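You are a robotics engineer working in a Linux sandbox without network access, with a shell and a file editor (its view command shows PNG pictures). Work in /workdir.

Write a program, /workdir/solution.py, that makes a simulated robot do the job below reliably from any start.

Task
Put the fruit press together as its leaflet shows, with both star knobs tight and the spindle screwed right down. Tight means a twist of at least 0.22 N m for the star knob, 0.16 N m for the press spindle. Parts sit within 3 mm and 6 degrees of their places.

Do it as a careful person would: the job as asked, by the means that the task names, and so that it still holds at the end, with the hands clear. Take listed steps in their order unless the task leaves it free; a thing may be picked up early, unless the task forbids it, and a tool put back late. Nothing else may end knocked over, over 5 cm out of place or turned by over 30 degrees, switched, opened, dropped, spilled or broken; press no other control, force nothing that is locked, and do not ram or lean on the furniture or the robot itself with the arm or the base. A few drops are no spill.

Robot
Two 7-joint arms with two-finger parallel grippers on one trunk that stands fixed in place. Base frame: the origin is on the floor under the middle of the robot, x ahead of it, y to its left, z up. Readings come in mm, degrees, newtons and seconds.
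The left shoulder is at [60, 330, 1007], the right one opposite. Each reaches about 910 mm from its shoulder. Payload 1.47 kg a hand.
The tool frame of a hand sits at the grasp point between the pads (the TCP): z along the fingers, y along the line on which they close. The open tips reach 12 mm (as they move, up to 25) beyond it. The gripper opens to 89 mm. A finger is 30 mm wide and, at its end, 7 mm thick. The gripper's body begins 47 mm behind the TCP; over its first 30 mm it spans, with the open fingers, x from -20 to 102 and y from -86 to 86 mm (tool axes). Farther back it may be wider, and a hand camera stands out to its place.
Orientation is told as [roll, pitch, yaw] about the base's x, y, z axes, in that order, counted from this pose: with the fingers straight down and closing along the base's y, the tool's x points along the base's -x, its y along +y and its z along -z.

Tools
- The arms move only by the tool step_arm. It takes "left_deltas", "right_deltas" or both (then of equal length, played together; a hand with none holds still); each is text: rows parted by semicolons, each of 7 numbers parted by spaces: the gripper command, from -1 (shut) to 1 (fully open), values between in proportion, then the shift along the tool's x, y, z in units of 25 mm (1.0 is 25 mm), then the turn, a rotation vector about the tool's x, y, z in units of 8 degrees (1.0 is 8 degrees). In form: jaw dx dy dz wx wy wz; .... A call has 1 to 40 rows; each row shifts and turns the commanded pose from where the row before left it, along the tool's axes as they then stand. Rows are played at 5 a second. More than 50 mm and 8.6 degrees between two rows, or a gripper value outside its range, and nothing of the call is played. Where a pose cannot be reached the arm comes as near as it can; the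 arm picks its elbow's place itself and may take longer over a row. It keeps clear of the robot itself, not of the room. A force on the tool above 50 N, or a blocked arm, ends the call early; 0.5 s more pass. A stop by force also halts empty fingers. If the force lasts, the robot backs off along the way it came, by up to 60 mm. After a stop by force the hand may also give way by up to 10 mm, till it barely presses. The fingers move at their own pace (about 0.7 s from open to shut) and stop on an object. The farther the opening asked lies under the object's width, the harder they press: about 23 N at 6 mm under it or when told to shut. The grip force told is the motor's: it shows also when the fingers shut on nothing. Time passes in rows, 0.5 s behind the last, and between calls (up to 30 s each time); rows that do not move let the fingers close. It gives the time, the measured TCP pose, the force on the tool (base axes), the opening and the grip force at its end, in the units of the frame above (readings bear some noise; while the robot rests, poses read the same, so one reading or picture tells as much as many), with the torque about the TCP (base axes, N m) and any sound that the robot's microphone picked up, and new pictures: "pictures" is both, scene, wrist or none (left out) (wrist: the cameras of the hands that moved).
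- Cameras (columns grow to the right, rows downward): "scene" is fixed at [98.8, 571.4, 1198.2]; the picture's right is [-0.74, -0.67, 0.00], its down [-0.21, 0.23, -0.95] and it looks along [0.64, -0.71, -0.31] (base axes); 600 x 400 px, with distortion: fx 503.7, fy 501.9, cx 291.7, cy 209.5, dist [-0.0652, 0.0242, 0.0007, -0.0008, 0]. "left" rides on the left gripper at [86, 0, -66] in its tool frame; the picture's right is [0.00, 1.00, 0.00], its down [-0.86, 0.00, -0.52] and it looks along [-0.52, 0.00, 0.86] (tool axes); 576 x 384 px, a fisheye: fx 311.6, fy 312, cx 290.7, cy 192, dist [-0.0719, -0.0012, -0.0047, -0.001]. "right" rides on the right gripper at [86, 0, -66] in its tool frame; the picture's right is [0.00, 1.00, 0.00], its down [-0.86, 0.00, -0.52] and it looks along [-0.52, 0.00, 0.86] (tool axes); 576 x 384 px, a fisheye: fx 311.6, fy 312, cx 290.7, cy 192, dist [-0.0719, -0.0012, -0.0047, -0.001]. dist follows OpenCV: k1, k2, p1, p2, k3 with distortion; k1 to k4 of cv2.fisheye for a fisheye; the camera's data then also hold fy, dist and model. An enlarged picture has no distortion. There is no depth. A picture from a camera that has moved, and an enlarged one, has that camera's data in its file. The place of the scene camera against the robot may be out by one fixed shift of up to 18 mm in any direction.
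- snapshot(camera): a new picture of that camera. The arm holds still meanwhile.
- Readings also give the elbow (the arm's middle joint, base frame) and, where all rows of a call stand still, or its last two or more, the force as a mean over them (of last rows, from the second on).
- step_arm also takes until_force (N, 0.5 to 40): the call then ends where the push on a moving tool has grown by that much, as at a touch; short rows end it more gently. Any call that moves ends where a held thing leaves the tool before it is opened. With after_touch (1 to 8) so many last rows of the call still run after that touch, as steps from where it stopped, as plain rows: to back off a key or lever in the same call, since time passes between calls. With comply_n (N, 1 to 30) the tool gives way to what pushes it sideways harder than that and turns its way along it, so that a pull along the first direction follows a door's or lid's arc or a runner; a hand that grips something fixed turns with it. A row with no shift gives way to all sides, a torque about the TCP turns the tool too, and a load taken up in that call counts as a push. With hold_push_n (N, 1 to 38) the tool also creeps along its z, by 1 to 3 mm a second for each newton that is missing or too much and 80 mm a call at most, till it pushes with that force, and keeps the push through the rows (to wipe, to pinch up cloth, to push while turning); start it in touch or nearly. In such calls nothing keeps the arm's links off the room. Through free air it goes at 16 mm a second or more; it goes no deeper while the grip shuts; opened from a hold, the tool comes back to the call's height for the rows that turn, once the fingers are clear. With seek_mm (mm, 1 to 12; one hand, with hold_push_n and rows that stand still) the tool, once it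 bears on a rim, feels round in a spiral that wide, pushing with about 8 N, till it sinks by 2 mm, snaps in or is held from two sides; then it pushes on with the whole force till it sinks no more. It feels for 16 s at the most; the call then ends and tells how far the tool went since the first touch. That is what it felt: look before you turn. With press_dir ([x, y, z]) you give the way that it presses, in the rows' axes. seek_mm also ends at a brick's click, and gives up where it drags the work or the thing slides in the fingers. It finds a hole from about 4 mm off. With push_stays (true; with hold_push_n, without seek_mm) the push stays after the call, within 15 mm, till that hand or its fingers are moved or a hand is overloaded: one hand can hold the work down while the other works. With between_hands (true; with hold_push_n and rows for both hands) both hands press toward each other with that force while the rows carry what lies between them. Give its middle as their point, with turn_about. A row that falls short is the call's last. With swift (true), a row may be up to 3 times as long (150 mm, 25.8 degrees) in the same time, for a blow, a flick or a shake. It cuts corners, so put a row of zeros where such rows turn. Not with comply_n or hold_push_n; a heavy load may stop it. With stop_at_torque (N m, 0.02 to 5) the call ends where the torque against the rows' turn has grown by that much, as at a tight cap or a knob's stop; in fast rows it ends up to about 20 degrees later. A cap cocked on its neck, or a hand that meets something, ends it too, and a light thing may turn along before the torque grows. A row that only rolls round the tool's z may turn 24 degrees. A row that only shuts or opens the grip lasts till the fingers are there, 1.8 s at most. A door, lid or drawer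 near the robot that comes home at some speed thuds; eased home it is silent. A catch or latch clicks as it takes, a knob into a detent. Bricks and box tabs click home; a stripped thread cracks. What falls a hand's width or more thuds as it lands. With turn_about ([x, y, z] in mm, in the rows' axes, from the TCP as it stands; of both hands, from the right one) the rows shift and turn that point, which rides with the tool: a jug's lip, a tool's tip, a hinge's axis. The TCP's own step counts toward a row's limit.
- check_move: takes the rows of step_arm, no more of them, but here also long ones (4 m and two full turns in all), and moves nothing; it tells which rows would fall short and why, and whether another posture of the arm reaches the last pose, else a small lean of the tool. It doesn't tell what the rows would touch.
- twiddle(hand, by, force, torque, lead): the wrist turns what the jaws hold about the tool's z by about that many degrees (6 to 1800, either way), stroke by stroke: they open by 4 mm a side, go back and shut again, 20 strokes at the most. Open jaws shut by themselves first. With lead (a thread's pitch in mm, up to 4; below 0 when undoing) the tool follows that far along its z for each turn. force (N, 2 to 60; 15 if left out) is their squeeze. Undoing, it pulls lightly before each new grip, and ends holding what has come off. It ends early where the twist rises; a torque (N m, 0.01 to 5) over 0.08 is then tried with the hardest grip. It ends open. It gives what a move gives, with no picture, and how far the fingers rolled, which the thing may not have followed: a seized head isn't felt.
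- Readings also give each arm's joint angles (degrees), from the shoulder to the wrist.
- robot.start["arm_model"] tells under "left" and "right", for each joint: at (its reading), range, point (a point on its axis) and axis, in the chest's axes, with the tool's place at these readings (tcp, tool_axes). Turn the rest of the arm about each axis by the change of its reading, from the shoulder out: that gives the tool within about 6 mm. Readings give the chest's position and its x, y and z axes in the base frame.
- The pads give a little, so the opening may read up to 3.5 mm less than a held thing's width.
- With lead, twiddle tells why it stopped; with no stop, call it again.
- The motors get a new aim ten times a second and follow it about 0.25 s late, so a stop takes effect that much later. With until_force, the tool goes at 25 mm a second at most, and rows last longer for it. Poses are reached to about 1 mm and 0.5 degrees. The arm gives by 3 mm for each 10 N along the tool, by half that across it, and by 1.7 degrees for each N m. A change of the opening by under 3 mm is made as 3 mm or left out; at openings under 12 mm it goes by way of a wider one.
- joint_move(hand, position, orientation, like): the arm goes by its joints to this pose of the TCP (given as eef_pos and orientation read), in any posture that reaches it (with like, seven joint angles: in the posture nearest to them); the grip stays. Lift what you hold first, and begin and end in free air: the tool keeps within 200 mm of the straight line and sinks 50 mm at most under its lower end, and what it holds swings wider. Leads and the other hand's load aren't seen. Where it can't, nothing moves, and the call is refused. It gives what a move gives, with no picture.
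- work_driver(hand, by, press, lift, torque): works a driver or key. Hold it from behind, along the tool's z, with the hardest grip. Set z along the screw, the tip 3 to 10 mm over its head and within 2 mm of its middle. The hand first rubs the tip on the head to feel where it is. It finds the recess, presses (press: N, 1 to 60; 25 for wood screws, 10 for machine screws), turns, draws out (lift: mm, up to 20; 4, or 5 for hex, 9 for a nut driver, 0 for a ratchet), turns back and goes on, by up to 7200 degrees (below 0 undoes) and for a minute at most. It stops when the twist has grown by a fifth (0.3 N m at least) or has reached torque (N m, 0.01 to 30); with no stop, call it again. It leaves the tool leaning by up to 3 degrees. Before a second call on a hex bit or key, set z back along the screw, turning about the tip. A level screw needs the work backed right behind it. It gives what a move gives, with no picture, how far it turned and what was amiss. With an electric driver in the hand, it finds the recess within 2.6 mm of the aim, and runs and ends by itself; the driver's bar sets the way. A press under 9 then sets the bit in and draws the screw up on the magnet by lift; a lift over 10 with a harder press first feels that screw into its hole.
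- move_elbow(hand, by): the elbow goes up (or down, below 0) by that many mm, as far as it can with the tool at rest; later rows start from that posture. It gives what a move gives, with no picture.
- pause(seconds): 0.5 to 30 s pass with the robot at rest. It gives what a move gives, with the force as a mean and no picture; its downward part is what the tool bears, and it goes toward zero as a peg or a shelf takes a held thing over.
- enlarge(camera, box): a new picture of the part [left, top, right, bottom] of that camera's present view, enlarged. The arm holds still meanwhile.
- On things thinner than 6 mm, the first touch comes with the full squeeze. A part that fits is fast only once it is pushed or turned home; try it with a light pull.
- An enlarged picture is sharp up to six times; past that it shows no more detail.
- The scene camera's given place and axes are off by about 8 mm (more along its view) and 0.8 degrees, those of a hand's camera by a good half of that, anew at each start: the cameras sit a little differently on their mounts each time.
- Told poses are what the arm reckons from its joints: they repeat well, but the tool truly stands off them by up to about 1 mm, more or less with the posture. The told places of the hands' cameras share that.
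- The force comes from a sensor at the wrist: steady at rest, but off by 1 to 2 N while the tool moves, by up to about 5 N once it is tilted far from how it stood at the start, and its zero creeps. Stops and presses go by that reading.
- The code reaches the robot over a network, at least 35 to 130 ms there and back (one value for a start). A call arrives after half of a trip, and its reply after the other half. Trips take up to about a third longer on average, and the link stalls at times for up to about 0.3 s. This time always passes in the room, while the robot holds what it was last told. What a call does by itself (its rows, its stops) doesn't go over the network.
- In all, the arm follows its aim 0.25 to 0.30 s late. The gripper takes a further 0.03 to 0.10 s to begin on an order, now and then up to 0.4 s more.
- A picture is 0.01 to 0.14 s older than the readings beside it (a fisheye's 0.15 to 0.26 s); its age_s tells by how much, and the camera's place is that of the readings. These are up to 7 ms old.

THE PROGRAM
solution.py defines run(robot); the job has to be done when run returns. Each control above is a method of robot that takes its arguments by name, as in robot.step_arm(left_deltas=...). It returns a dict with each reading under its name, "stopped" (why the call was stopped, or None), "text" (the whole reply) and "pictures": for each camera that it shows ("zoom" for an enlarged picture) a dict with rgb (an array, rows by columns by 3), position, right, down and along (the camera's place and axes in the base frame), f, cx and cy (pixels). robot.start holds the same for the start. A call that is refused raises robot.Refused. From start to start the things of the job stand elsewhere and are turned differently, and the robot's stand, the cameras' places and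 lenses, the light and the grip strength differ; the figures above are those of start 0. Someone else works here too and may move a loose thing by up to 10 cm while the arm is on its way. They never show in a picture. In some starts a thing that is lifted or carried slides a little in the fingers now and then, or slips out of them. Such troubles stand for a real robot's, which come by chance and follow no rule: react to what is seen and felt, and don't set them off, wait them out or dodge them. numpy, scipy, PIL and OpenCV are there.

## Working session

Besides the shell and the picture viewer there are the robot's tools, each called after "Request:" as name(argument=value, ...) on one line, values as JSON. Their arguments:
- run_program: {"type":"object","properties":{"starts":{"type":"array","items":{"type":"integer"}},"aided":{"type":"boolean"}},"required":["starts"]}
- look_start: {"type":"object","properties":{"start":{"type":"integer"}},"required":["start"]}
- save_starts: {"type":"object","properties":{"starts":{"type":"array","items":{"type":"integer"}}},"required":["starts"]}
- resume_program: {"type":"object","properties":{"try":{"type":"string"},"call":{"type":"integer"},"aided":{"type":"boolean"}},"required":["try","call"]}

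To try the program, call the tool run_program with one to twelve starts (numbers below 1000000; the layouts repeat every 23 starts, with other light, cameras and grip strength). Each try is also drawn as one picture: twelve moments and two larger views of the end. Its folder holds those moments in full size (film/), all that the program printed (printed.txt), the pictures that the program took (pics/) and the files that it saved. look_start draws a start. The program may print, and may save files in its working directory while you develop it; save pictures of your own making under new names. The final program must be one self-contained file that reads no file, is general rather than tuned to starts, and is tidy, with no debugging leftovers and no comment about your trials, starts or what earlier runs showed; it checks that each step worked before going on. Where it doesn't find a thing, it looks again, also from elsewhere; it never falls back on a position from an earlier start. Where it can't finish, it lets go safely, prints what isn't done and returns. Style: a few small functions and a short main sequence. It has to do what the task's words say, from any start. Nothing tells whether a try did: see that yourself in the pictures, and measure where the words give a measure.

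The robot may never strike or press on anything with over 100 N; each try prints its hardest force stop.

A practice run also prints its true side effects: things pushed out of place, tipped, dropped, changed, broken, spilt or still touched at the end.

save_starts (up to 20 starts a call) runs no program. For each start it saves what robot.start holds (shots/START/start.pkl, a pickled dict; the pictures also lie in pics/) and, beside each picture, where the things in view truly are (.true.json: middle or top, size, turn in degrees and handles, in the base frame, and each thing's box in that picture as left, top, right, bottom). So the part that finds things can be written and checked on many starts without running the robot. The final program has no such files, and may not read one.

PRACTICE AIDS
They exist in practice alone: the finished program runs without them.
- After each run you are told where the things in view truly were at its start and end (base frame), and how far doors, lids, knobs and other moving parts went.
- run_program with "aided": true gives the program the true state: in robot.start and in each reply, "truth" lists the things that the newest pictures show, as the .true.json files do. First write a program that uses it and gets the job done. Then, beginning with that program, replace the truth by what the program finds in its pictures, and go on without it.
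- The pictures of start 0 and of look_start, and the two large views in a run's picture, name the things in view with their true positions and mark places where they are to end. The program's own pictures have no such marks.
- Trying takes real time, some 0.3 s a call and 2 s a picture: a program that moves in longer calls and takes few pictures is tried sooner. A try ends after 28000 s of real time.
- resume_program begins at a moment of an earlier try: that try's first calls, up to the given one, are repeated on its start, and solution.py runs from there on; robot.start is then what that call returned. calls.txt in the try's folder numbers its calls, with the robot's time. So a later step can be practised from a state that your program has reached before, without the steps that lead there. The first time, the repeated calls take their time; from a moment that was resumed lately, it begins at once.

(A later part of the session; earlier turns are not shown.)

```bash
cd /workdir; wc -l src/*.py; cat src/1_geometry.py src/2_arm.py
```

```text
  370 src/1_geometry.py
  139 src/2_arm.py
  238 src/3_vision.py
  286 src/4_plan.py
  164 src/5_find.py
  263 src/6_handle.py
   67 src/7_main.py
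 1527 total
"""Puts the fruit press together in the order of its leaflet.

Lengths are in mm and angles in degrees; a pose is a 4 x 4 matrix. Every part is a set of convex
solids that serves both to find it in the hand cameras' pictures and to keep the hands clear of it.
"""
import itertools
from collections import namedtuple
from contextlib import suppress
from functools import lru_cache

import cv2
import numpy as np
from scipy.linalg import block_diag
from scipy.optimize import least_squares
from scipy.spatial import ConvexHull, KDTree
from scipy.spatial.distance import cdist
from scipy.spatial.transform import Rotation

inv, norm = np.linalg.inv, np.linalg.norm
UP = np.array([0.0, 0.0, 1.0])
TABLE = (470, -740), (1030, 580)


class Trouble(Exception):
    """A step did not work out."""


class FellShort(Trouble):
    """An arm did not reach its aim."""


# ---------------------------------------------------------------- poses

def cos(degrees):
    return np.cos(np.radians(degrees))


def shift(x=0.0, y=0.0, z=0.0):
    pose = np.eye(4)
    pose[:3, 3] = x, y, z
    return pose


def turn(axis, degrees):
    pose, i, j = np.eye(4), *{"x": (1, 2), "y": (2, 0), "z": (0, 1)}[axis]
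    c, s = np.cos(np.radians(degrees)), np.sin(np.radians(degrees))
    pose[[i, i, j, j], [i, j, i, j]] = c, -s, s, c
    return pose


def nudge(step):
    """The pose for a shift and a rotation vector."""
    pose = shift(*step[:3])
    pose[:3, :3] = Rotation.from_rotvec(step[3:], degrees=True).as_matrix()
    return pose


def step_between(a, b):
    """The shift and rotation vector that lead from pose a to pose b, in a's axes."""
    pose = inv(a) @ b
    return np.r_[pose[:3, 3], Rotation.from_matrix(pose[:3, :3]).as_rotvec(degrees=True)]


def moved(pose, points):
    return np.asarray(points, float) @ pose[:3, :3].T + pose[:3, 3]


def raised(pose, height):
    return shift(z=height) @ pose


def swung(pose, centre, degrees):
    """The pose turned about the upright line through centre."""
    return shift(*centre) @ turn("z", degrees) @ shift(*-np.asarray(centre)) @ pose


def bearing(vector):
    return np.degrees(np.arctan2(vector[1], vector[0]))


def wrapped(angle, period=360):
    return (angle + period / 2) % period - period / 2


def pointing(heading, lean):
    """Tool axes that lean from straight down toward heading, with the camera on the upper side."""
    return turn("z", heading) @ turn("y", -lean) @ turn("x", 180)


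def heading_of(tool):
    return bearing(tool[:3, 1]) + 90


def angle_between(a, b):
    """Between unit vectors."""
    return np.degrees(np.arccos(np.clip((a * b).sum(axis=-1), -1, 1)))


def square_to(axis, vector):
    """The unit vector along the part of vector that is square to the unit vector axis."""
    part = vector - (vector * axis).sum(axis=-1, keepdims=True) * axis
    return part / (norm(part, axis=-1, keepdims=True) + 1e-9)


def is_upright(pose):
    """On either end."""
    return abs(pose[2, 2]) > 0.97


def overturned(height):
    """The pose that puts a thing of this height on its head."""
    return shift(z=height) @ turn("x", 180)


# ---------------------------------------------------------------- shapes

class Solid:
    """A convex body. Its outline is sought in pictures if seen; it hides and blocks if hard."""

    def __init__(self, corners, seen=True, hard=True):
        hull = ConvexHull(corners)
        self.corners, self.seen, self.hard = hull.points, seen, hard
        self.planes = np.unique(hull.equations.round(4), axis=0)
        self.faces = hull.points[hull.simplices]

    def surface(self, spacing):
        """Points strewn over the faces."""
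        points = []
        for a, b, c in self.faces:
            u, v = np.meshgrid(*(np.linspace(0, 1, int(length / spacing) + 2)
                                 for length in (max(norm(b - a), norm(c - a)), norm(c - b))))
            u, v = u.reshape(-1, 1), v.reshape(-1, 1)
            points.append(a + u * (b - a) + u * v * (c - b))
        points = np.vstack(points)
        return points[np.unique((points / (0.6 * spacing)).round(), axis=0, return_index=True)[1]]

    def outside(self, points):
        """How far each point lies outside each face."""
        return points @ self.planes[:, :3].T + self.planes[:, 3]

    def hides(self, points, eye):
        """Which of the points lie behind or in this body, seen from eye."""
        rays = eye - points
        rays /= norm(rays, axis=1, keepdims=True)
        depth = -0.15 - self.outside(points)
        rate = rays @ self.planes[:, :3].T + 1e-9
        enter = np.where(rate < 0, depth / rate, 0).max(axis=1)
        leave = np.where(rate > 0, depth / rate, np.inf).min(axis=1)
        return leave > np.maximum(enter, 0)


def slab(x, y, z0, z1):
    return np.array(list(itertools.product((-x, x), (-y, y), (z0, z1))), float)


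def circle(radius, z, count=12):
    angles = np.linspace(0, 2 * np.pi, count, endpoint=False)
    return np.column_stack([radius * np.cos(angles), radius * np.sin(angles), np.full(count, z)])


def lathe(*profile, x=0, y=0):
    """The corners of an upright round body, from (radius, height) pairs."""
    return np.vstack([circle(radius, z, 48 if radius > 30 else 24) for radius, z in profile]) + (x, y, 0)


def rod(radius, z0, z1, x=0, y=0):
    return lathe((radius, z0), (radius, z1), x=x, y=y)


def disc(radius, z, x=0, y=0):
    """A circle that shows on a face."""
    return Solid(rod(radius, z, z + 0.02, x, y), hard=False)


def ring(inner, outer, z0, z1):
    sector = [(r * np.cos(a), r * np.sin(a), z) for r in (inner, outer) for a in (-0.131, 0.131) for z in (z0, z1)]
    return [Solid(moved(turn("z", a), sector), seen=False) for a in range(0, 360, 15)]


def grid(xs, ys, zs):
    return np.array(list(itertools.product(xs, ys, zs)), float)


class Shape:
    """A kind of thing, upright with its foot at the origin.

    It is the same after a turn by period, and on its head if both ends are alike. Marks are (colour, points) pairs
    by which it is told from afar; body is the one that serves instead when it has tipped over.
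    """

    def __init__(self, name, period, solids, marks=(), body=None, spacing=4, ends_alike=False):
        self.name, self.period, self.solids, self.marks, self.body = name, period, solids, marks, body
        hard = [solid for solid in solids if solid.hard]
        self.points = np.vstack([solid.surface(spacing) for solid in hard])
        self.boxes = np.array([(solid.corners.min(axis=0), solid.corners.max(axis=0)) for solid in hard])
        self.middle = (self.points.min(axis=0) + self.points.max(axis=0)) / 2
        self.radius = norm(self.points - self.middle, axis=1).max()
        self.spins = [turn("z", angle) for angle in range(0, 360, period)]
        self.spins += [overturned(2 * self.middle[2]) @ spin for spin in self.spins if ends_alike]
        trials = np.random.default_rng(0).uniform(self.points.min(axis=0) - 8, self.points.max(axis=0) + 8, (3000, 3))
        self.halo = trials[np.abs(np.min([solid.outside(trials).max(axis=1) for solid in hard], axis=0) - 6) < 1.5]

    def marks_at(self, rest):
        """The marks as they lie at this pose, and points all round where the first one's colour does not show."""
        marks, halo = [self.body] if self.body and rest[2, 2] < 0.9 else self.marks, moved(rest, self.halo)
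        return [(colour, moved(rest, points)) for colour, points in marks] + [("no " + marks[0][0], halo[halo[:, 2] > 4][:36])]

    def lying(self, axes):
        """The pose in which it lies, so turned, on the level zero with its middle over the origin."""
        pose = axes @ shift(*-self.middle)
        return raised(pose, -moved(pose, self.points)[:, 2].min())


class Thing:
    def __init__(self, shape, pose):
        self.shape, self.pose = shape, pose
        self.fitted = self.astray = self.in_doubt = False

    @property
    def middle(self):
        return moved(self.pose, self.shape.middle)

    def hides(self, points, eye):
        points, eye = moved(inv(self.pose), points), moved(inv(self.pose), eye)
        return np.any([solid.hides(points, eye) for solid in self.shape.solids if solid.hard], axis=0)


# Heights on the press count from the table.
ROD_Y, ROD_TOP, POST_TOP, BEAM_FOOT, BEAM_TOP, NUT_TOP = 118, 192, 100, 160, 182, 188
SOCKET_RADIUS, SOCKET_FLOOR, SOCKET_TOP, HOOP_FOOT = 60, 27, 46, 113

BASE = Shape("base", 180, [
    Solid(slab(99.6, 154.7, 1.4, 20.2)), Solid(lathe((90.5, 20.5), (91.3, 39.7)), hard=False), disc(86.7, 39.7),
    *ring(87.2, 90.8, 20, 39.4), *ring(52, 70, 20, SOCKET_TOP), Solid(rod(87, 20, SOCKET_FLOOR), seen=False),
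    Solid(slab(14, 5, 20, 34) - (104, 0, 0), seen=False),
    *(disc(3.8, 22, x, y) for x in (-82, 82) for y in (-138, 138)),
    *(Solid(rod(radius, z0, z1, y=y)) for y in (-ROD_Y, ROD_Y)
      for radius, z0, z1 in ((16.7, 20.4, 28.5), (10.8, 29, POST_TOP), (3.8, POST_TOP, ROD_TOP - 1.5)))],
    [("red", np.vstack([circle(30, 25), circle(80, 30)])),
     ("wood", grid((-85, -45, 45, 85), (-140, -105, 105, 140), [20]))], spacing=7)
STAVE = Shape("stave", 180, [Solid(np.vstack([slab(11.9, 5, 3, 97), slab(10.8, 3.9, 0, 100)]))],
              [("pale wood", grid((-8, 8), [0], range(5, 96, 15)))], spacing=3, ends_alike=True)
SLOTS = [shift(x, y, 6) for x in range(-95, 96, 38) for y in (-36, 36)]
RACK = Shape("stave rack", 180, [
    Solid(slab(119.2, 47.3, 0, 5)), *(Solid(slab(119, 11, 5, 22) + (0, y, 0), seen=False) for y in (-36, 36))], spacing=7)
FULL_RACK = Shape("stave rack", 180, RACK.solids + [Solid(moved(slot, STAVE.solids[0].corners)) for slot in SLOTS],
                  [("slate", grid(range(-100, 101, 40), (-12, 12), [6])),
                   ("pale wood", np.array([moved(slot, (0, 0, 95)) for slot in SLOTS]))], spacing=20)
HOOP = Shape("hoop", 15, [Solid(rod(70.9, 0, 18), hard=False), disc(56.1, 17), *ring(56.7, 70.4, 0, 16.5)],
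             [("red", circle(63, 12))])
PLATE = Shape("pressing plate", 15, [
    Solid(rod(52.9, 0.5, 15.3)), Solid(lathe((15.6, 15.6), (15.6, 81), (13.5, 83.5))), disc(13.2, 84.5)],
    [("wood", circle(45, 12)), ("steel", circle(7, 85, 4))])
SLEEVE = Shape("sleeve", 15, [Solid(rod(11, 0, 60)), disc(11, 60), disc(4.5, 59.9), disc(11, 0), disc(4.5, 0.08)],
               [("steel", circle(8.3, 60, 8)), ("no steel", grid([0], [0], [59]))],
               ("steel", np.vstack([circle(5, z, 3) for z in range(5, 56, 10)])), ends_alike=True)
BEAM = Shape("crossbeam", 180, [
    Solid(slab(139.6, 17.8, 0.5, 22)), Solid(rod(14, 22.3, 28)), disc(7.5, 28), disc(4.4, 22, -ROD_Y), disc(4.4, 22, ROD_Y)],
    [("wood", grid((-132, -95, -50, 50, 95, 132), (-10, 10), [20])), ("brass", circle(11, 27, 8))],
    ("wood", grid(range(-132, 133, 33), [0], [11])))
LOBE = [(r * cos(a + 90), r * cos(a)) for a in range(-36, 37, 6) for r in (0, 16 + 1.8 * cos(5 * a))]
KNOB = Shape("star knob", 72, [
    Solid(rod(9.8, 0, 8.5)), disc(4, 0), Solid(lathe((12.2, 7.5), (13.9, 9.7), (13.9, 23.3), (12.2, 25.6)), seen=False),
    *(Solid(moved(turn("z", a), [(scale * x, scale * y, z) for x, y in LOBE for scale, z in profile]), not hard, hard)
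      for a in range(0, 360, 72) for profile, hard in ((((0.89, 8), (1, 10.2), (1, 22.8), (0.89, 25)), False),
                                                       (((0.87, 7.6), (0.98, 9.9), (0.98, 23), (0.87, 25.4)), True)))],
    [("black", np.vstack([circle(14, 11, 7), circle(14, 22, 7), circle(7, 2, 5)]))])
PILOT, HUB_FOOT, BAR_HEIGHT = 36, 52, 72
SPINDLE = Shape("spindle", 180, [
    Solid(lathe((2.6, 0), (4.6, 2), (4.6, PILOT))), Solid(rod(7, PILOT - 0.5, HUB_FOOT), seen=False),
    Solid(lathe((11.8, HUB_FOOT), (13.8, HUB_FOOT + 2), (13.8, 80), (11.8, 82))),
    *(Solid(moved(shift(z=BAR_HEIGHT) @ turn("y", a), rod(3.9, 13, 46))) for a in (-90, 90))],
    [("red", grid((-7, 7), [0], (68, 78))),
     ("steel", np.vstack([grid((-40, -32, -24, 24, 32, 40), [0], [BAR_HEIGHT]), grid([0], [0], (10, 25))]))], spacing=3)
STAND = Shape("spindle stand", 180, [Solid(slab(19.9, 17.8, 0.3, 40)), disc(7.7, 40), Solid(slab(31.8, 17.8, 0, 3.7))],
              [("pale wood", grid((-14, 14), (-12, 0, 12), [38])), ("pale wood", grid((-28, 28), (-12, 12), [3]))])
LEAFLET = Shape("leaflet", 360, [Solid(moved(turn("y", 38), slab(1, 210, 2, 297)))],
                [("paper", moved(turn("y", 38), grid([0], range(-200, 201, 50), [8]))),
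                 ("paper", moved(turn("y", 38), grid([0], (-203, 203), (10, 40, 70, 100)))),
                 ("table", np.vstack([grid([-12], range(-200, 201, 100), [0]), grid((0, 20), (-250, 250), [0])]))], spacing=10)

# The ways in which a part can rest on the table, with its length along y.
UPRIGHT, ON_HEAD, ON_FACE, ACROSS = np.eye(4), turn("x", 180), turn("x", 90), turn("z", 90)
RESTS = {shape: [shape.lying(axes) for axes in ways] for shape, ways in {
    STAVE: (UPRIGHT, ON_FACE, ON_FACE @ ACROSS), HOOP: (UPRIGHT,), PLATE: (UPRIGHT, turn("x", 119)),
    SLEEVE: (UPRIGHT, ON_FACE), BEAM: (ACROSS, ACROSS @ ON_FACE, ACROSS @ ON_HEAD, turn("y", 90)),
    KNOB: (UPRIGHT, ON_HEAD, ON_FACE, ON_FACE @ turn("z", 36)), SPINDLE: (ON_FACE,)}.items()}


# ---------------------------------------------------------------- the hand

def finger_reach(opening):
    """How far the fingertips stand beyond the TCP."""
    return np.sqrt(55 ** 2 - (opening / 2 - 9) ** 2) - 30


@lru_cache(None)
def hand_boxes(opening):
    """The fingers, their links, the gripper's body and the camera as (low, high) corners in tool axes."""
    y, z = opening / 2, finger_reach(opening)
    finger = [((-16, y, z - 50), (16, y + 7, z)), ((-9, y, z - 50), (9, y + 14, z - 12)),
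              ((-15, y, -50), (15, y + 18, z - 39)), ((-8, y, z - 78), (8, y + 33, z - 50)),
              ((-7, 40, -88), (7, 53 + 0.73 * y, z - 62))]
    other = [((x0, -y1, z0), (x1, -y0, z1)) for (x0, y0, z0), (x1, y1, z1) in finger]
    body = [((-23, -50, -75), (23, 50, -47)), ((-29, -50, -110), (29, 50, -75)), ((-38, -48, -200), (38, 48, -110)),
            ((-56, -15, -121), (0, 15, -84)), ((70, -15, -102), (108, 15, -64)), ((0, -8, -132), (85, 8, -90))]
    return np.array(finger + other + body, float)


@lru_cache(None)
def hand_shape(opening):
    """What the hand hides from its own camera."""
    boxes = hand_boxes(opening)[:11]
    return Shape("hand", 360, [Solid(list(itertools.product(*box.T)), seen=False) for box in boxes], spacing=50)


# The shut fingertips' face toward the camera.
TIPS = Shape("fingertips", 360, [Solid(slab(0.01, 6.1, 9, 23.4) + (15, 0, 0))])

# The open hand comes to a grip, and leaves it, along the fingers for the length lead, and else straight down.
Grip = namedtuple("Grip", "pose width opening cost lead")
# Grips that cost so much hold a thing askew; they serve only to get it to a free place.
ROUGH = 20


def grip_at(top, heading, lean, forward, depth, width, opening, cost=0.0, lead=0):
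    """A grip whose fingers reach so far forward of the point top and so deep under it, in the thing's axes."""
    tip = shift(forward - 15 * abs(cos(lean)), 0, 15 * cos(90 - lean) - depth)
    pose = shift(*top) @ turn("z", heading) @ tip @ pointing(0, lean) @ shift(z=-finger_reach(width))
    return Grip(pose, width, opening, cost + abs(lean - 28) / 15, lead)


def all_round(top, heading, forward, depth, width, leans=(35, 45, 55, 67, 79, 90), frames=(UPRIGHT,), play=10, cost=5):
    """Grips by which a thing can be taken lying and be turned over, with the camera on either side."""
    return [Grip(frame @ grip_at(top, heading, lean, forward, depth, width, 0).pose @ turn("z", roll), width, width + play, cost, 20)
            for lean in leans for roll in (0, 180) for frame in frames]


GRIPS = {
    STAVE: [grip_at((0, 0, 100), 0, lean, forward, depth, 10, 17, (22 - depth) / 5 + (forward - 13) / 9)
            for lean in (10, 20, 30, 40) for forward in (13, 18, 22) for depth in (22, 16, 11)]
    + [grip_at((0, 0, 100), 90, lean, 30 * cos(lean) - 3, 11.3, 24, 29, 3) for lean in (15, 25, 35, 45)]
    + [grip for heading, forward, width, play, cost in (
        (90, 2.5, 24, 10, 5), (0, 8, 10, 10, 5), (90, 1.5, 24, 5, 9), (83, 0, 24, 7, ROUGH), (97, 0, 24, 7, ROUGH),
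        (73, 7, 24, 10, ROUGH), (107, 7, 24, 10, ROUGH)) for depth in (32, 48, 65, 82, 98, 112)
       for grip in all_round((0, 0, 100), heading, forward, depth, width, play=play, cost=cost)],
    HOOP: [grip_at((0, side * 62.7, 18), 0, lean, 30 * cos(lean) + 0.4 * (lean - 45), 13, 16.5, 32)
           for side in (-1, 1) for lean in (25, 35, 45, 52, 60)]
    + [grip for side in (-1, 1)
       for grip in all_round((0, side * 62.7, 18), 0, 21, 13, 16.5, (35, 45, 55), (UPRIGHT, overturned(18)))],
    PLATE: [grip_at((0, 0, 85), 0, lean, 15, depth, 32, 48, (30 - depth) / 8)
            for lean in (10, 20, 30, 40, 50, 60) for depth in (30, 22)]
    + all_round((0, 0, 85), 0, 11, 32, 32, (60, 70, 80, 90)),
    SLEEVE: [grip_at((0, 0, 60), 0, lean, 14, depth, 22, opening, (38 - opening) / 10 + (28 - depth) / 8)
             for lean in (0, 10, 20, 30, 40, 50) for depth, opening in ((28, 38), (18, 30))]
    + all_round((0, 0, 60), 0, 8, 32, 22) + all_round((0, 0, 60), 0, 8, 58, 22),
    BEAM: [grip_at((x, 0, 22), 0, lean, 15, 18, 36, opening, abs(x) / 30 + (52 - opening) / 10)
           for x in (-30, 0, 30) for lean in (10, 20, 30, 40) for opening in (52, 44)]
    + [grip for x in (-110, -45, 45, 110) for grip in all_round((x, 0, 22), 0, 15, 18, 36, (20, 40, 55), (UPRIGHT, overturned(22)))
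       + all_round((x, 0, 18), 0, 15, 28, 22, (20, 40, 55), (shift(z=11) @ ON_FACE,))],
    KNOB: [grip_at((0, 0, 26), heading, lean, 15, depth, 33, opening, (46 - opening) / 6)
           for heading in (0, 180) for lean in (0, 10, 20, 30, 40) for depth, opening in ((21, 46), (11 + lean / 5, 40))]
    + [grip for heading in (90, 270)
       for grip in all_round((0, 0, 26), heading, 12, 23, 33, (15, 35, 55, 75), (UPRIGHT, overturned(26)))],
    SPINDLE: [grip_at((0, 0, 82), 0, lean, 14, 28, 28, 42) for lean in (10, 20, 30, 40, 50, 60)]
    + all_round((0, 0, 82), 90, 7, 47.5, 28, (55, 62, 70, 80, 90, 105, 120))
    + all_round((0, 0, 0), 90, 7, -2, 9, (80, 100))
    + [grip for x in (-34, 34) for heading in (0, 180)
       for grip in all_round((x, 0, 0), heading, 15, 9, 8, (0, 20), (shift(z=BAR_HEIGHT) @ ON_FACE,))],
}


# ---------------------------------------------------------------- driving an arm

CAMERA = shift(86, 0, -66) @ turn("y", -31.2) @ turn("z", 90)
DOWNWARD = turn("y", 180)
POSTURE = [0, 0, 0, 110, 0, 60, 0]


def line(start, end, stride=40, swing=8.4):
    """Poses in even steps from start (left out) to end."""
    step = step_between(start, end)
    count = int(max(norm(step[:3]) / stride, norm(step[3:]) / swing)) + 1
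    return [start @ nudge(step * (i + 1) / count) for i in range(count)]


def arc(pose, axis, start, end, swing):
    """The pose turned about the upright line through axis, in even steps from the angle start (left out) to end."""
    return [swung(pose, axis, angle) for angle in np.linspace(start, end, int(abs(end - start) / swing) + 2)[1:]]


class Arm:
    """One arm: its readings, its camera, the opening asked of its fingers and what it holds."""

    def __init__(self, robot, side):
        self.robot, self.side = robot, side
        self.shoulder = np.add(robot.start["chest position"], robot.start["arm_model"][side]["point"][0])
        self.lens = robot.start["pictures"][side]
        self.mount, self.table_tones = np.eye(4), None
        self.load = self.grip = None
        self.read(robot.start)
        self.opening, self.aim = self.width, self.pose

    def read(self, reply):
        self.pose = shift(*reply[self.side + "_eef_pos"])
        self.pose[:3, :3] = Rotation.from_euler("xyz", reply[self.side + "_orientation"], degrees=True).as_matrix()
        self.pose = self.pose @ DOWNWARD
        self.width, self.joints = reply[self.side + "_width"], np.array(reply[self.side + "_joint angles"])
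        self.force = np.array(reply[self.side + "_wrist_force"])
        self.torque = np.array(reply[self.side + "_wrist_torque"])
        if self.load:
            self.load.pose = self.pose @ inv(self.grip)

    def is_contorted(self):
        """Whether the joints have drifted far from the posture with the elbow up."""
        return (np.abs(self.joints - POSTURE) > (80, 90, 115, 180, 150, 95, 170)).any()

    def wrist(self, tools):
        """Where the middle of the wrist lies from the shoulder at these tool poses, and the way from it to the hand."""
        back = tools[..., :3, 3] - 246.8 * tools[..., :3, 2] - self.shoulder
        outward = square_to(tools[..., :3, 2], back)
        return back - 76 * outward, outward

    def strain(self, tools, slack=0):
        """How awkward these tool poses are: stretched, cramped, with the wrist straight or rolled. Infinite beyond reach."""
        wrist, outward = self.wrist(tools)
        length = norm(wrist, axis=-1, keepdims=True)
        along, fingers = wrist / length, tools[..., :3, 2]
        droop = 12.8 + np.degrees(np.arccos(np.clip((34716 + length ** 2) / (702.4 * length), -1, 1)))
        forearm = along * cos(droop) - square_to(along, UP) * cos(90 - droop)
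        under = angle_between(square_to(forearm, fingers), square_to(forearm, -UP)) < 125
        bend, roll = angle_between(forearm, fingers) * np.where(under, 1, -1), angle_between(outward, tools[..., :3, 0])
        spare = 648.8 - length[..., 0]
        strain = (np.maximum(45 - spare, 0) + np.maximum(spare - 260, 0) / 3 + np.maximum(30 - bend, 0)) / 15 + (roll / 90) ** 2
        return np.where((spare > 6 - slack) & (spare < 390 + slack) & (roll < 168 + slack) & (fingers[..., 2] < 0.1), strain, np.inf)

    def play(self, poses, strained=False, **options):
        """Passes through the poses; returns why the arm stopped, or None.

        The steps count from the measured pose or, where the arm may be strained against something, from its last aim.
        """
        jaw = np.clip(self.opening / 44.45 - 1, -1, 1)
        for first in range(0, len(poses), 36):
            start = self.aim if strained else self.pose
            lead_in = [] if options.get("swift") else line(start, poses[first], 48, 8.5)[:-1]
            batch = [start, *lead_in, *poses[first:first + 36]]
            rows = [np.r_[jaw, step_between(a, b) / (25, 25, 25, 8, 8, 8)] for a, b in zip(batch, batch[1:])]
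            text = ";".join(" ".join(f"{value:.5f}" for value in row) for row in rows)
            reply = self.robot.step_arm(**{self.side + "_deltas": text}, **options)
            self.read(reply)
            self.aim = self.pose if reply["stopped"] else batch[-1]
            dropped = "left the tool" in (reply["stopped"] or "")
            if self.load and (self.width < 4 or dropped):
                lost, self.load = self.load, None
                lost.in_doubt = True
                raise Trouble(f"the {lost.shape.name} slipped out of the fingers")
            if dropped:
                return self.play(poses[-1:], **options)
            if reply["stopped"]:
                return reply["stopped"]
        return None

    def check_at(self, goal):
        if norm(self.pose[:3, 3] - goal[:3, 3]) > 8:
            raise FellShort(f"the {self.side} arm fell short")

    def travel(self, poses, **options):
        """Moves through free air."""
        stopped = self.play(poses + poses[-1:], **options)
        self.aim = self.pose
        if stopped:
            raise Trouble(f"the {self.side} arm was stopped: {stopped}")
        self.check_at(poses[-1])

    def feel(self, goals, force, stride=8):
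        """Goes through the goals until the push has grown by force; true if it touched."""
        if self.play([pose for a, b in zip([self.pose] + goals, goals) for pose in line(a, b, stride)], until_force=force):
            return True
        self.check_at(goals[-1])
        return False

    def set_opening(self, opening):
        self.opening = opening
        self.play([self.aim], strained=True)

    def twist(self, axis):
        """The torque on the resting hand about the upright line through axis, in N m."""
        self.read(self.robot.pause(seconds=0.6))
        return (self.torque + np.cross(self.pose[:3, 3] - axis, self.force) / 1000)[2]

    def swing_to(self, goal):
        """Goes to goal by the joints, into the posture with the elbow up."""
        angles = Rotation.from_matrix((goal @ inv(DOWNWARD))[:3, :3]).as_euler("xyz", degrees=True)
        try:
            self.read(self.robot.joint_move(hand=self.side, position=goal[:3, 3].tolist(), orientation=angles.tolist(), like=POSTURE))
        except self.robot.Refused as refusal:
            print("The posture stays as it is:", refusal)
        self.aim = self.pose

    def picture(self, point, radius):
        """An enlarged picture of all within radius of point."""
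        x, y, z = moved(inv(self.pose @ CAMERA @ self.mount), point)
        angle = np.arctan2(np.hypot(x, y), z)
        scale = self.lens["f"] * angle * (1 + self.lens["dist"][0] * angle ** 2) / max(np.hypot(x, y), 1e-6)
        size = np.array(self.lens["rgb"].shape[1::-1])
        half = np.clip(self.lens["f"] * np.arctan(max(radius, 64) / norm((x, y, z))), 48, size[1] / 2)
        centre = np.clip((self.lens["cx"] + scale * x, self.lens["cy"] + scale * y), half, size - half)
        reply = self.robot.enlarge(camera=self.side, box=[int(v) for v in (*centre - half, *centre + half)])
        return View(reply["pictures"]["zoom"], self)
```

```bash
cd /workdir; cat src/3_vision.py
```

```text
# ---------------------------------------------------------------- measuring in pictures

# The middle and spread of brightness, red over green and green over blue, as logarithms relative to the table.
COLOURS = {"table": ((-0.05, 0, 0), (0.35, 0.05, 0.08)), "red": ((-0.9, 0.8, -0.1), (0.6, 0.3, 0.15)),
           "wood": ((-0.65, 0.24, 0.16), (0.45, 0.08, 0.13)), "pale wood": ((-0.25, 0.18, 0.22), (0.4, 0.09, 0.11)),
           "brass": ((-0.3, 0.19, 0.7), (0.5, 0.15, 0.3)), "steel": ((0.1, -0.05, -0.15), (0.6, 0.07, 0.08)),
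           "black": ((-1.9, -0.05, -0.1), (0.9, 0.15, 0.17)), "slate": ((-0.95, 0.04, -0.04), (0.35, 0.07, 0.09)),
           "paper": ((0.35, -0.02, -0.13), (0.3, 0.07, 0.1))}


class View:
    """An enlarged picture from a hand's camera."""

    def __init__(self, picture, arm):
        self.arm, self.rgb = arm, picture["rgb"]
        self.f, self.centre = picture["f"], np.array([picture["cx"], picture["cy"]])
        self.hand = Thing(hand_shape(round(arm.width)), arm.pose)
        lab = cv2.cvtColor(cv2.GaussianBlur(self.rgb.astype(np.float32) / 255, (0, 0), 0.9), cv2.COLOR_RGB2Lab)
        self.slopes = [cv2.Sobel(lab, -1, *axis, scale=1 / 8) for axis in ((1, 0), (0, 1))]
        self.novelty = 1

    @property
    def camera(self):
        return self.hand.pose @ CAMERA @ self.arm.mount

    def project(self, points):
        local = moved(inv(self.camera), points)
        return self.centre + self.f * local[..., :2] / np.maximum(local[..., 2:], 5)

    def sample(self, image, points):
        """The image's values where the points (rows by columns) show; zero outside."""
        return cv2.remap(image, self.project(points).astype(np.float32), None, cv2.INTER_LINEAR)

    def uncovered(self, things):
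        """One where neither the hand nor any of the things covers the picture, else zero."""
        mask = np.ones(self.rgb.shape[:2], np.float32)
        for thing in [self.hand, *things]:
            for solid in thing.shape.solids:
                outline = cv2.convexHull(self.project(moved(thing.pose, solid.corners)).astype(np.int32))
                cv2.polylines(cv2.fillConvexPoly(mask, outline, 0), [outline], True, 0, 13 if thing is self.hand else 3)
        return mask

    def tones(self):
        """Brightness, red over green and green over blue, as logarithms."""
        logs = np.log(cv2.GaussianBlur(self.rgb.astype(np.float32), (0, 0), 0.8) + 4)
        return np.dstack([logs.mean(axis=2), logs[..., 0] - logs[..., 1], logs[..., 1] - logs[..., 2]])

    def table_tones(self, table):
        """The tones of the table top, which fills most of a wide picture."""
        level = grid(*(range(low, high, 10) for low, high in zip(*TABLE)), [table])[None]
        pixels = self.sample(self.tones(), level)[self.sample(self.uncovered([]), level) > 0.99]
        return np.median(pixels[np.argsort(pixels[:, 0])][int(0.45 * len(pixels)):int(0.7 * len(pixels))], axis=0)

    def compare(self, earlier, parts, table):
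        """Plays down all that an earlier picture from the same place showed alike, save where the parts stood in it."""
        corners = slab(150, 150, 0, 0)[::2] + (*self.camera[:2, 3], table)
        warp = cv2.getPerspectiveTransform(*(view.project(corners).astype(np.float32) for view in (earlier, self)))
        before = cv2.warpPerspective(np.dstack([earlier.tones(), earlier.uncovered(parts)]), warp, self.rgb.shape[1::-1],
                                     borderMode=cv2.BORDER_REPLICATE)
        now, patch = self.tones() - np.median(self.tones() - before[..., :3], axis=(0, 1)), np.ones((3, 3))
        change = (now - now.clip(cv2.erode(before, patch)[..., :3], cv2.dilate(before, patch)[..., :3])) / (0.08, 0.025, 0.03)
        self.novelty = cv2.dilate(1 - 0.8 * before[..., 3] * np.exp(-0.5 * (change ** 2).sum(axis=2)), patch).astype(np.float32)

    def likeness(self, colour):
        """How much each pixel is like the named colour."""
        middle, spread = np.float32(COLOURS[colour])
        return self.novelty * np.exp(-0.5 * (((self.tones() - self.arm.table_tones - middle) / spread) ** 2).sum(axis=2))

    def hidden(self, points, things):
        """Which points are out of the picture or behind one of the things."""
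        pixels, eye = self.project(points), self.camera[:3, 3]
        hidden = (pixels.min(axis=1) < 4) | (pixels.max(axis=1) > len(self.rgb) - 5)
        rays = (points - eye) / norm(points - eye, axis=1, keepdims=True)
        for thing in things:
            near = ~hidden & (norm(np.cross(rays, thing.middle - eye), axis=1) < thing.shape.radius)
            if near.any():
                hidden[near] = thing.hides(points[near], eye)
        return hidden

    def outline(self, thing, others, count=260):
        """Points on the thing's visible outline, their outward normals in the picture, and the visible share."""
        edges = []
        for solid in thing.shape.solids:
            if solid.seen:
                corners = moved(thing.pose, solid.corners)
                loop = corners[cv2.convexHull(self.project(corners).astype(np.float32), returnPoints=False)[:, 0]]
                edges.append(np.stack([loop, np.roll(loop, -1, axis=0)], axis=1))
        edges = np.vstack(edges)
        along = np.diff(self.project(edges), axis=1)[:, 0]
        length = np.minimum(norm(along, axis=1), 2 * len(self.rgb))
        ends = np.cumsum(length)
        marks = np.arange(1, ends[-1], max(2.5, ends[-1] / 5 / count))
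        which = np.searchsorted(ends, marks)
        points = edges[which, 1] + ((ends[which] - marks) / length[which])[:, None] * (edges[which, 0] - edges[which, 1])
        normals = along[which, ::-1] * (1, -1) / norm(along[which], axis=1, keepdims=True)
        own = np.flatnonzero(~thing.hides(points, self.camera[:3, 3]))
        keep = own[~self.hidden(points[own], others if thing.shape is TIPS else [self.hand, *others])]
        share = len(keep) / max(len(own), 1)
        keep = keep[::len(keep) // count + 1]
        return points[keep], normals[keep], share

    def edge_strength(self, points, normals, slip, offsets):
        """How sharply the colour changes across the outline (0 to 1), at these offsets along its normals."""
        at = (self.project(points)[:, None] + slip + offsets[:, None] * normals[:, None]).astype(np.float32)
        dx, dy = (cv2.remap(slope, at, None, cv2.INTER_CUBIC) for slope in self.slopes)
        nx, ny = normals[:, 0, None, None], normals[:, 1, None, None]
        change = np.maximum(norm(dx * nx + dy * ny, axis=2) - norm(dx * ny - dy * nx, axis=2), 0)
        return change / (change + 1.5)

    def rates(self, points, normals, frame):
        """How far each outline point moves along its normal for a unit step along and about the frame's axes."""
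        pixels = self.project(points)
        steps = (frame @ nudge(step) @ inv(frame) for step in 0.1 * np.eye(6))
        return np.column_stack([10 * ((self.project(moved(step, points)) - pixels) * normals).sum(axis=1) for step in steps])


def best_grid_step(strength_at, rates, spans, blur):
    """The step within the spans that lays an outline on the most edges; the grid's spacing, also in pixels."""
    pixels = spans * np.sqrt((rates ** 2).mean(axis=0))
    while np.prod(2 * (pixels / blur).round() + 1) > 7000:
        blur *= 1.15
    counts = (pixels / blur).round().astype(int)
    steps = np.array(list(itertools.product(*(np.linspace(-s, s, 2 * n + 1) if n else [0] for s, n in zip(spans, counts)))))
    offsets = (steps @ rates.T).round().astype(int)
    reach = np.abs(offsets).max() + 1
    strength = strength_at(np.arange(-reach, reach + 1.0)).astype(np.float32)
    strength = cv2.dilate(strength, np.ones((1, 2 * int(blur / 1.6) + 1)))
    strength = cv2.GaussianBlur(strength, (0, 1), 0.5 * blur, sigmaY=0.1)
    score = strength[np.arange(len(rates)), offsets + reach].mean(axis=1)
    score -= 0.01 * ((steps / np.maximum(spans, 1e-9)) ** 2).sum(axis=1)
    return steps[score.argmax()], spans / np.maximum(counts, 1), blur


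def nearest_edges(strength_at, reach):
    """For each outline point the offset of the likeliest edge within reach, and that edge's strength."""
    offsets = np.arange(-reach - 0.25, reach + 0.5, 0.25)
    strength = strength_at(offsets)
    inner = strength[:, 1:-1]
    peaks = inner * (inner >= strength[:, :-2]) * (inner > strength[:, 2:])
    best = (peaks * np.exp(-0.7 * (offsets[1:-1] / reach) ** 2)).argmax(axis=1)
    return offsets[1:-1][best], peaks[np.arange(len(peaks)), best]


Match = namedtuple("Match", "pose score share weight")


def fit(views, thing, spans, others=(), frame=None):
    """Lays the thing's outline on the pictures' edges, by steps within spans along and about the frame's axes.

    Each of several pictures may be a little displaced. The score tells how much of the visible outline lies on edges,
    the share how much of the outline is visible, and the weight (a matrix) how well each step is known.
    """
    frame = shift(*thing.middle) if frame is None else frame
    others = [other for other in others if other is not thing]
    slips = [(len(views) > 1) * view.f / norm(thing.middle - view.camera[:3, 3]) for view in views]
    spans, trial = np.r_[spans, np.repeat(slips, 2)], Thing(thing.shape, thing.pose)
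    total, free, search, blur = np.zeros(len(spans)), spans > 0, spans[:6], np.inf
    for reach in (None, None, None, 3.0, 3.0, 2.0, 2.0):
        if reach is None and blur < 1.6 + max(slips) / 2:
            continue
        points, normals, shares = zip(*(view.outline(trial, others) for view in views))
        sideways = block_diag(*normals)
        if len(sideways) < 12:
            return Match(thing.pose, 0.0, 0.0, None)
        rates = np.hstack([np.vstack([view.rates(*outline, frame @ nudge(total[:6]))
                                      for view, *outline in zip(views, points, normals)]), sideways])

        def strength_at(offsets):
            return np.vstack([view.edge_strength(*outline, offsets) for view, *outline
                              in zip(views, points, normals, total[6:].reshape(-1, 2)) if len(outline[0])])

        if reach is None:
            step, spacing, blur = best_grid_step(strength_at, rates[:, :6], search, 1 + max(slips) / 2)
            total[:6], search = total[:6] + step, np.minimum(1.5 * spacing, spans[:6])
        else:
            offsets, strength = nearest_edges(strength_at, reach)
            step, prior = np.zeros(free.sum()), 4 / spans[free] ** 2
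            trust = 20 * len(views) / len(rates) / (0.15 + 0.05 * (rates[:, :3] ** 2).sum(axis=1).mean())
            for _ in range(5):
                misses = offsets - rates[:, free] @ step
                weighted = trust * rates[:, free].T * strength ** 2 / (1 + (misses / 0.9) ** 2)
                weight = weighted @ rates[:, free] + np.diag(prior)
                step = np.linalg.solve(weight, weighted @ offsets - prior * total[free])
            total[free] += step
        trial.pose = frame @ nudge(total[:6]) @ inv(frame) @ thing.pose
    return Match(trial.pose, float(np.mean(np.minimum(strength / 0.55, 1) * (np.abs(misses) < 1.4))), max(shares), weight)


# ---------------------------------------------------------------- telling things by their colours

def placed(values):
    """The poses for rows of x, y, z, roll, slope and yaw."""
    poses = np.tile(np.eye(4), (len(values), 1, 1))
    poses[:, :3, :3], poses[:, :3, 3] = Rotation.from_euler("yxz", values[:, 3:], degrees=True).as_matrix(), values[:, :3]
    return poses


class Overview:
    """What some pictures together tell of the colour at any point, with the given things left out."""

    def __init__(self, views, things):
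        self.masks, self.layers = {view: view.uncovered(things) for view in views}, {}

    def agreement(self, colour, points):
        """How much the points (rows by columns) look like the colour."""
        name = colour.removeprefix("no ")
        if name not in self.layers:
            self.layers[name] = {view: np.dstack([view.likeness(name) * mask, mask]) for view, mask in self.masks.items()}
        sums = sum(view.sample(layer, points) for view, layer in self.layers[name].items())
        share = (sums[..., 0] + 0.03) / (sums[..., 1] + 0.2)
        return share if name == colour else 1 - share ** 2

    def scores(self, marks, values):
        """How well the marks agree with the pictures at each of the placings."""
        poses = placed(values)
        shares = [self.agreement(colour, points @ poses[:, :3, :3].transpose(0, 2, 1) + poses[:, None, :3, 3]).mean(axis=1)
                  for colour, points in marks]
        return np.prod(shares, axis=0) ** (1 / len(marks))

    def candidates(self, marks, area, levels, slope, apart):
        """The four likeliest placings of the marks that lie so far apart, each with its score, by a random search."""
        low, high = (*area[0], levels[0], -slope, -slope, -200), (*area[1], levels[1], slope, slope, 200)
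        rng, found = np.random.default_rng(0), []
        tries = np.vstack([batch[np.argsort(-self.scores([(colour, rng.choice(points, 2)) for colour, points in marks], batch))[:600]]
                           for batch in rng.uniform(low, high, (10, 16000, 6))])
        best, swing = tries[np.argsort(-self.scores(marks, tries))[:150]], 100 / np.ptp(marks[0][1], axis=0).max(initial=30)
        for spread in (16, 12, 9, 6, 4, 3, 2, 1.5):
            steps = rng.normal(0, spread, (150, 16, 6)) * np.repeat([1, swing], 3) * rng.integers(0, 2, (150, 16, 6))
            tries = np.clip(np.hstack([best[:, None], best[:, None] + steps]), low, high)
            scores = self.scores(marks, tries.reshape(-1, 6)).reshape(150, -1)
            best = tries[np.arange(150), scores.argmax(axis=1)]
        for score, pose in sorted(zip(scores.max(axis=1), placed(best)), key=lambda pair: -pair[0]):
            if len(found) < 4 and all(cdist(moved(pose, marks[0][1]), moved(other, marks[0][1])).min(axis=1).max() > apart
                                      for _, other in found):
                found.append((score, pose))
        return found
```

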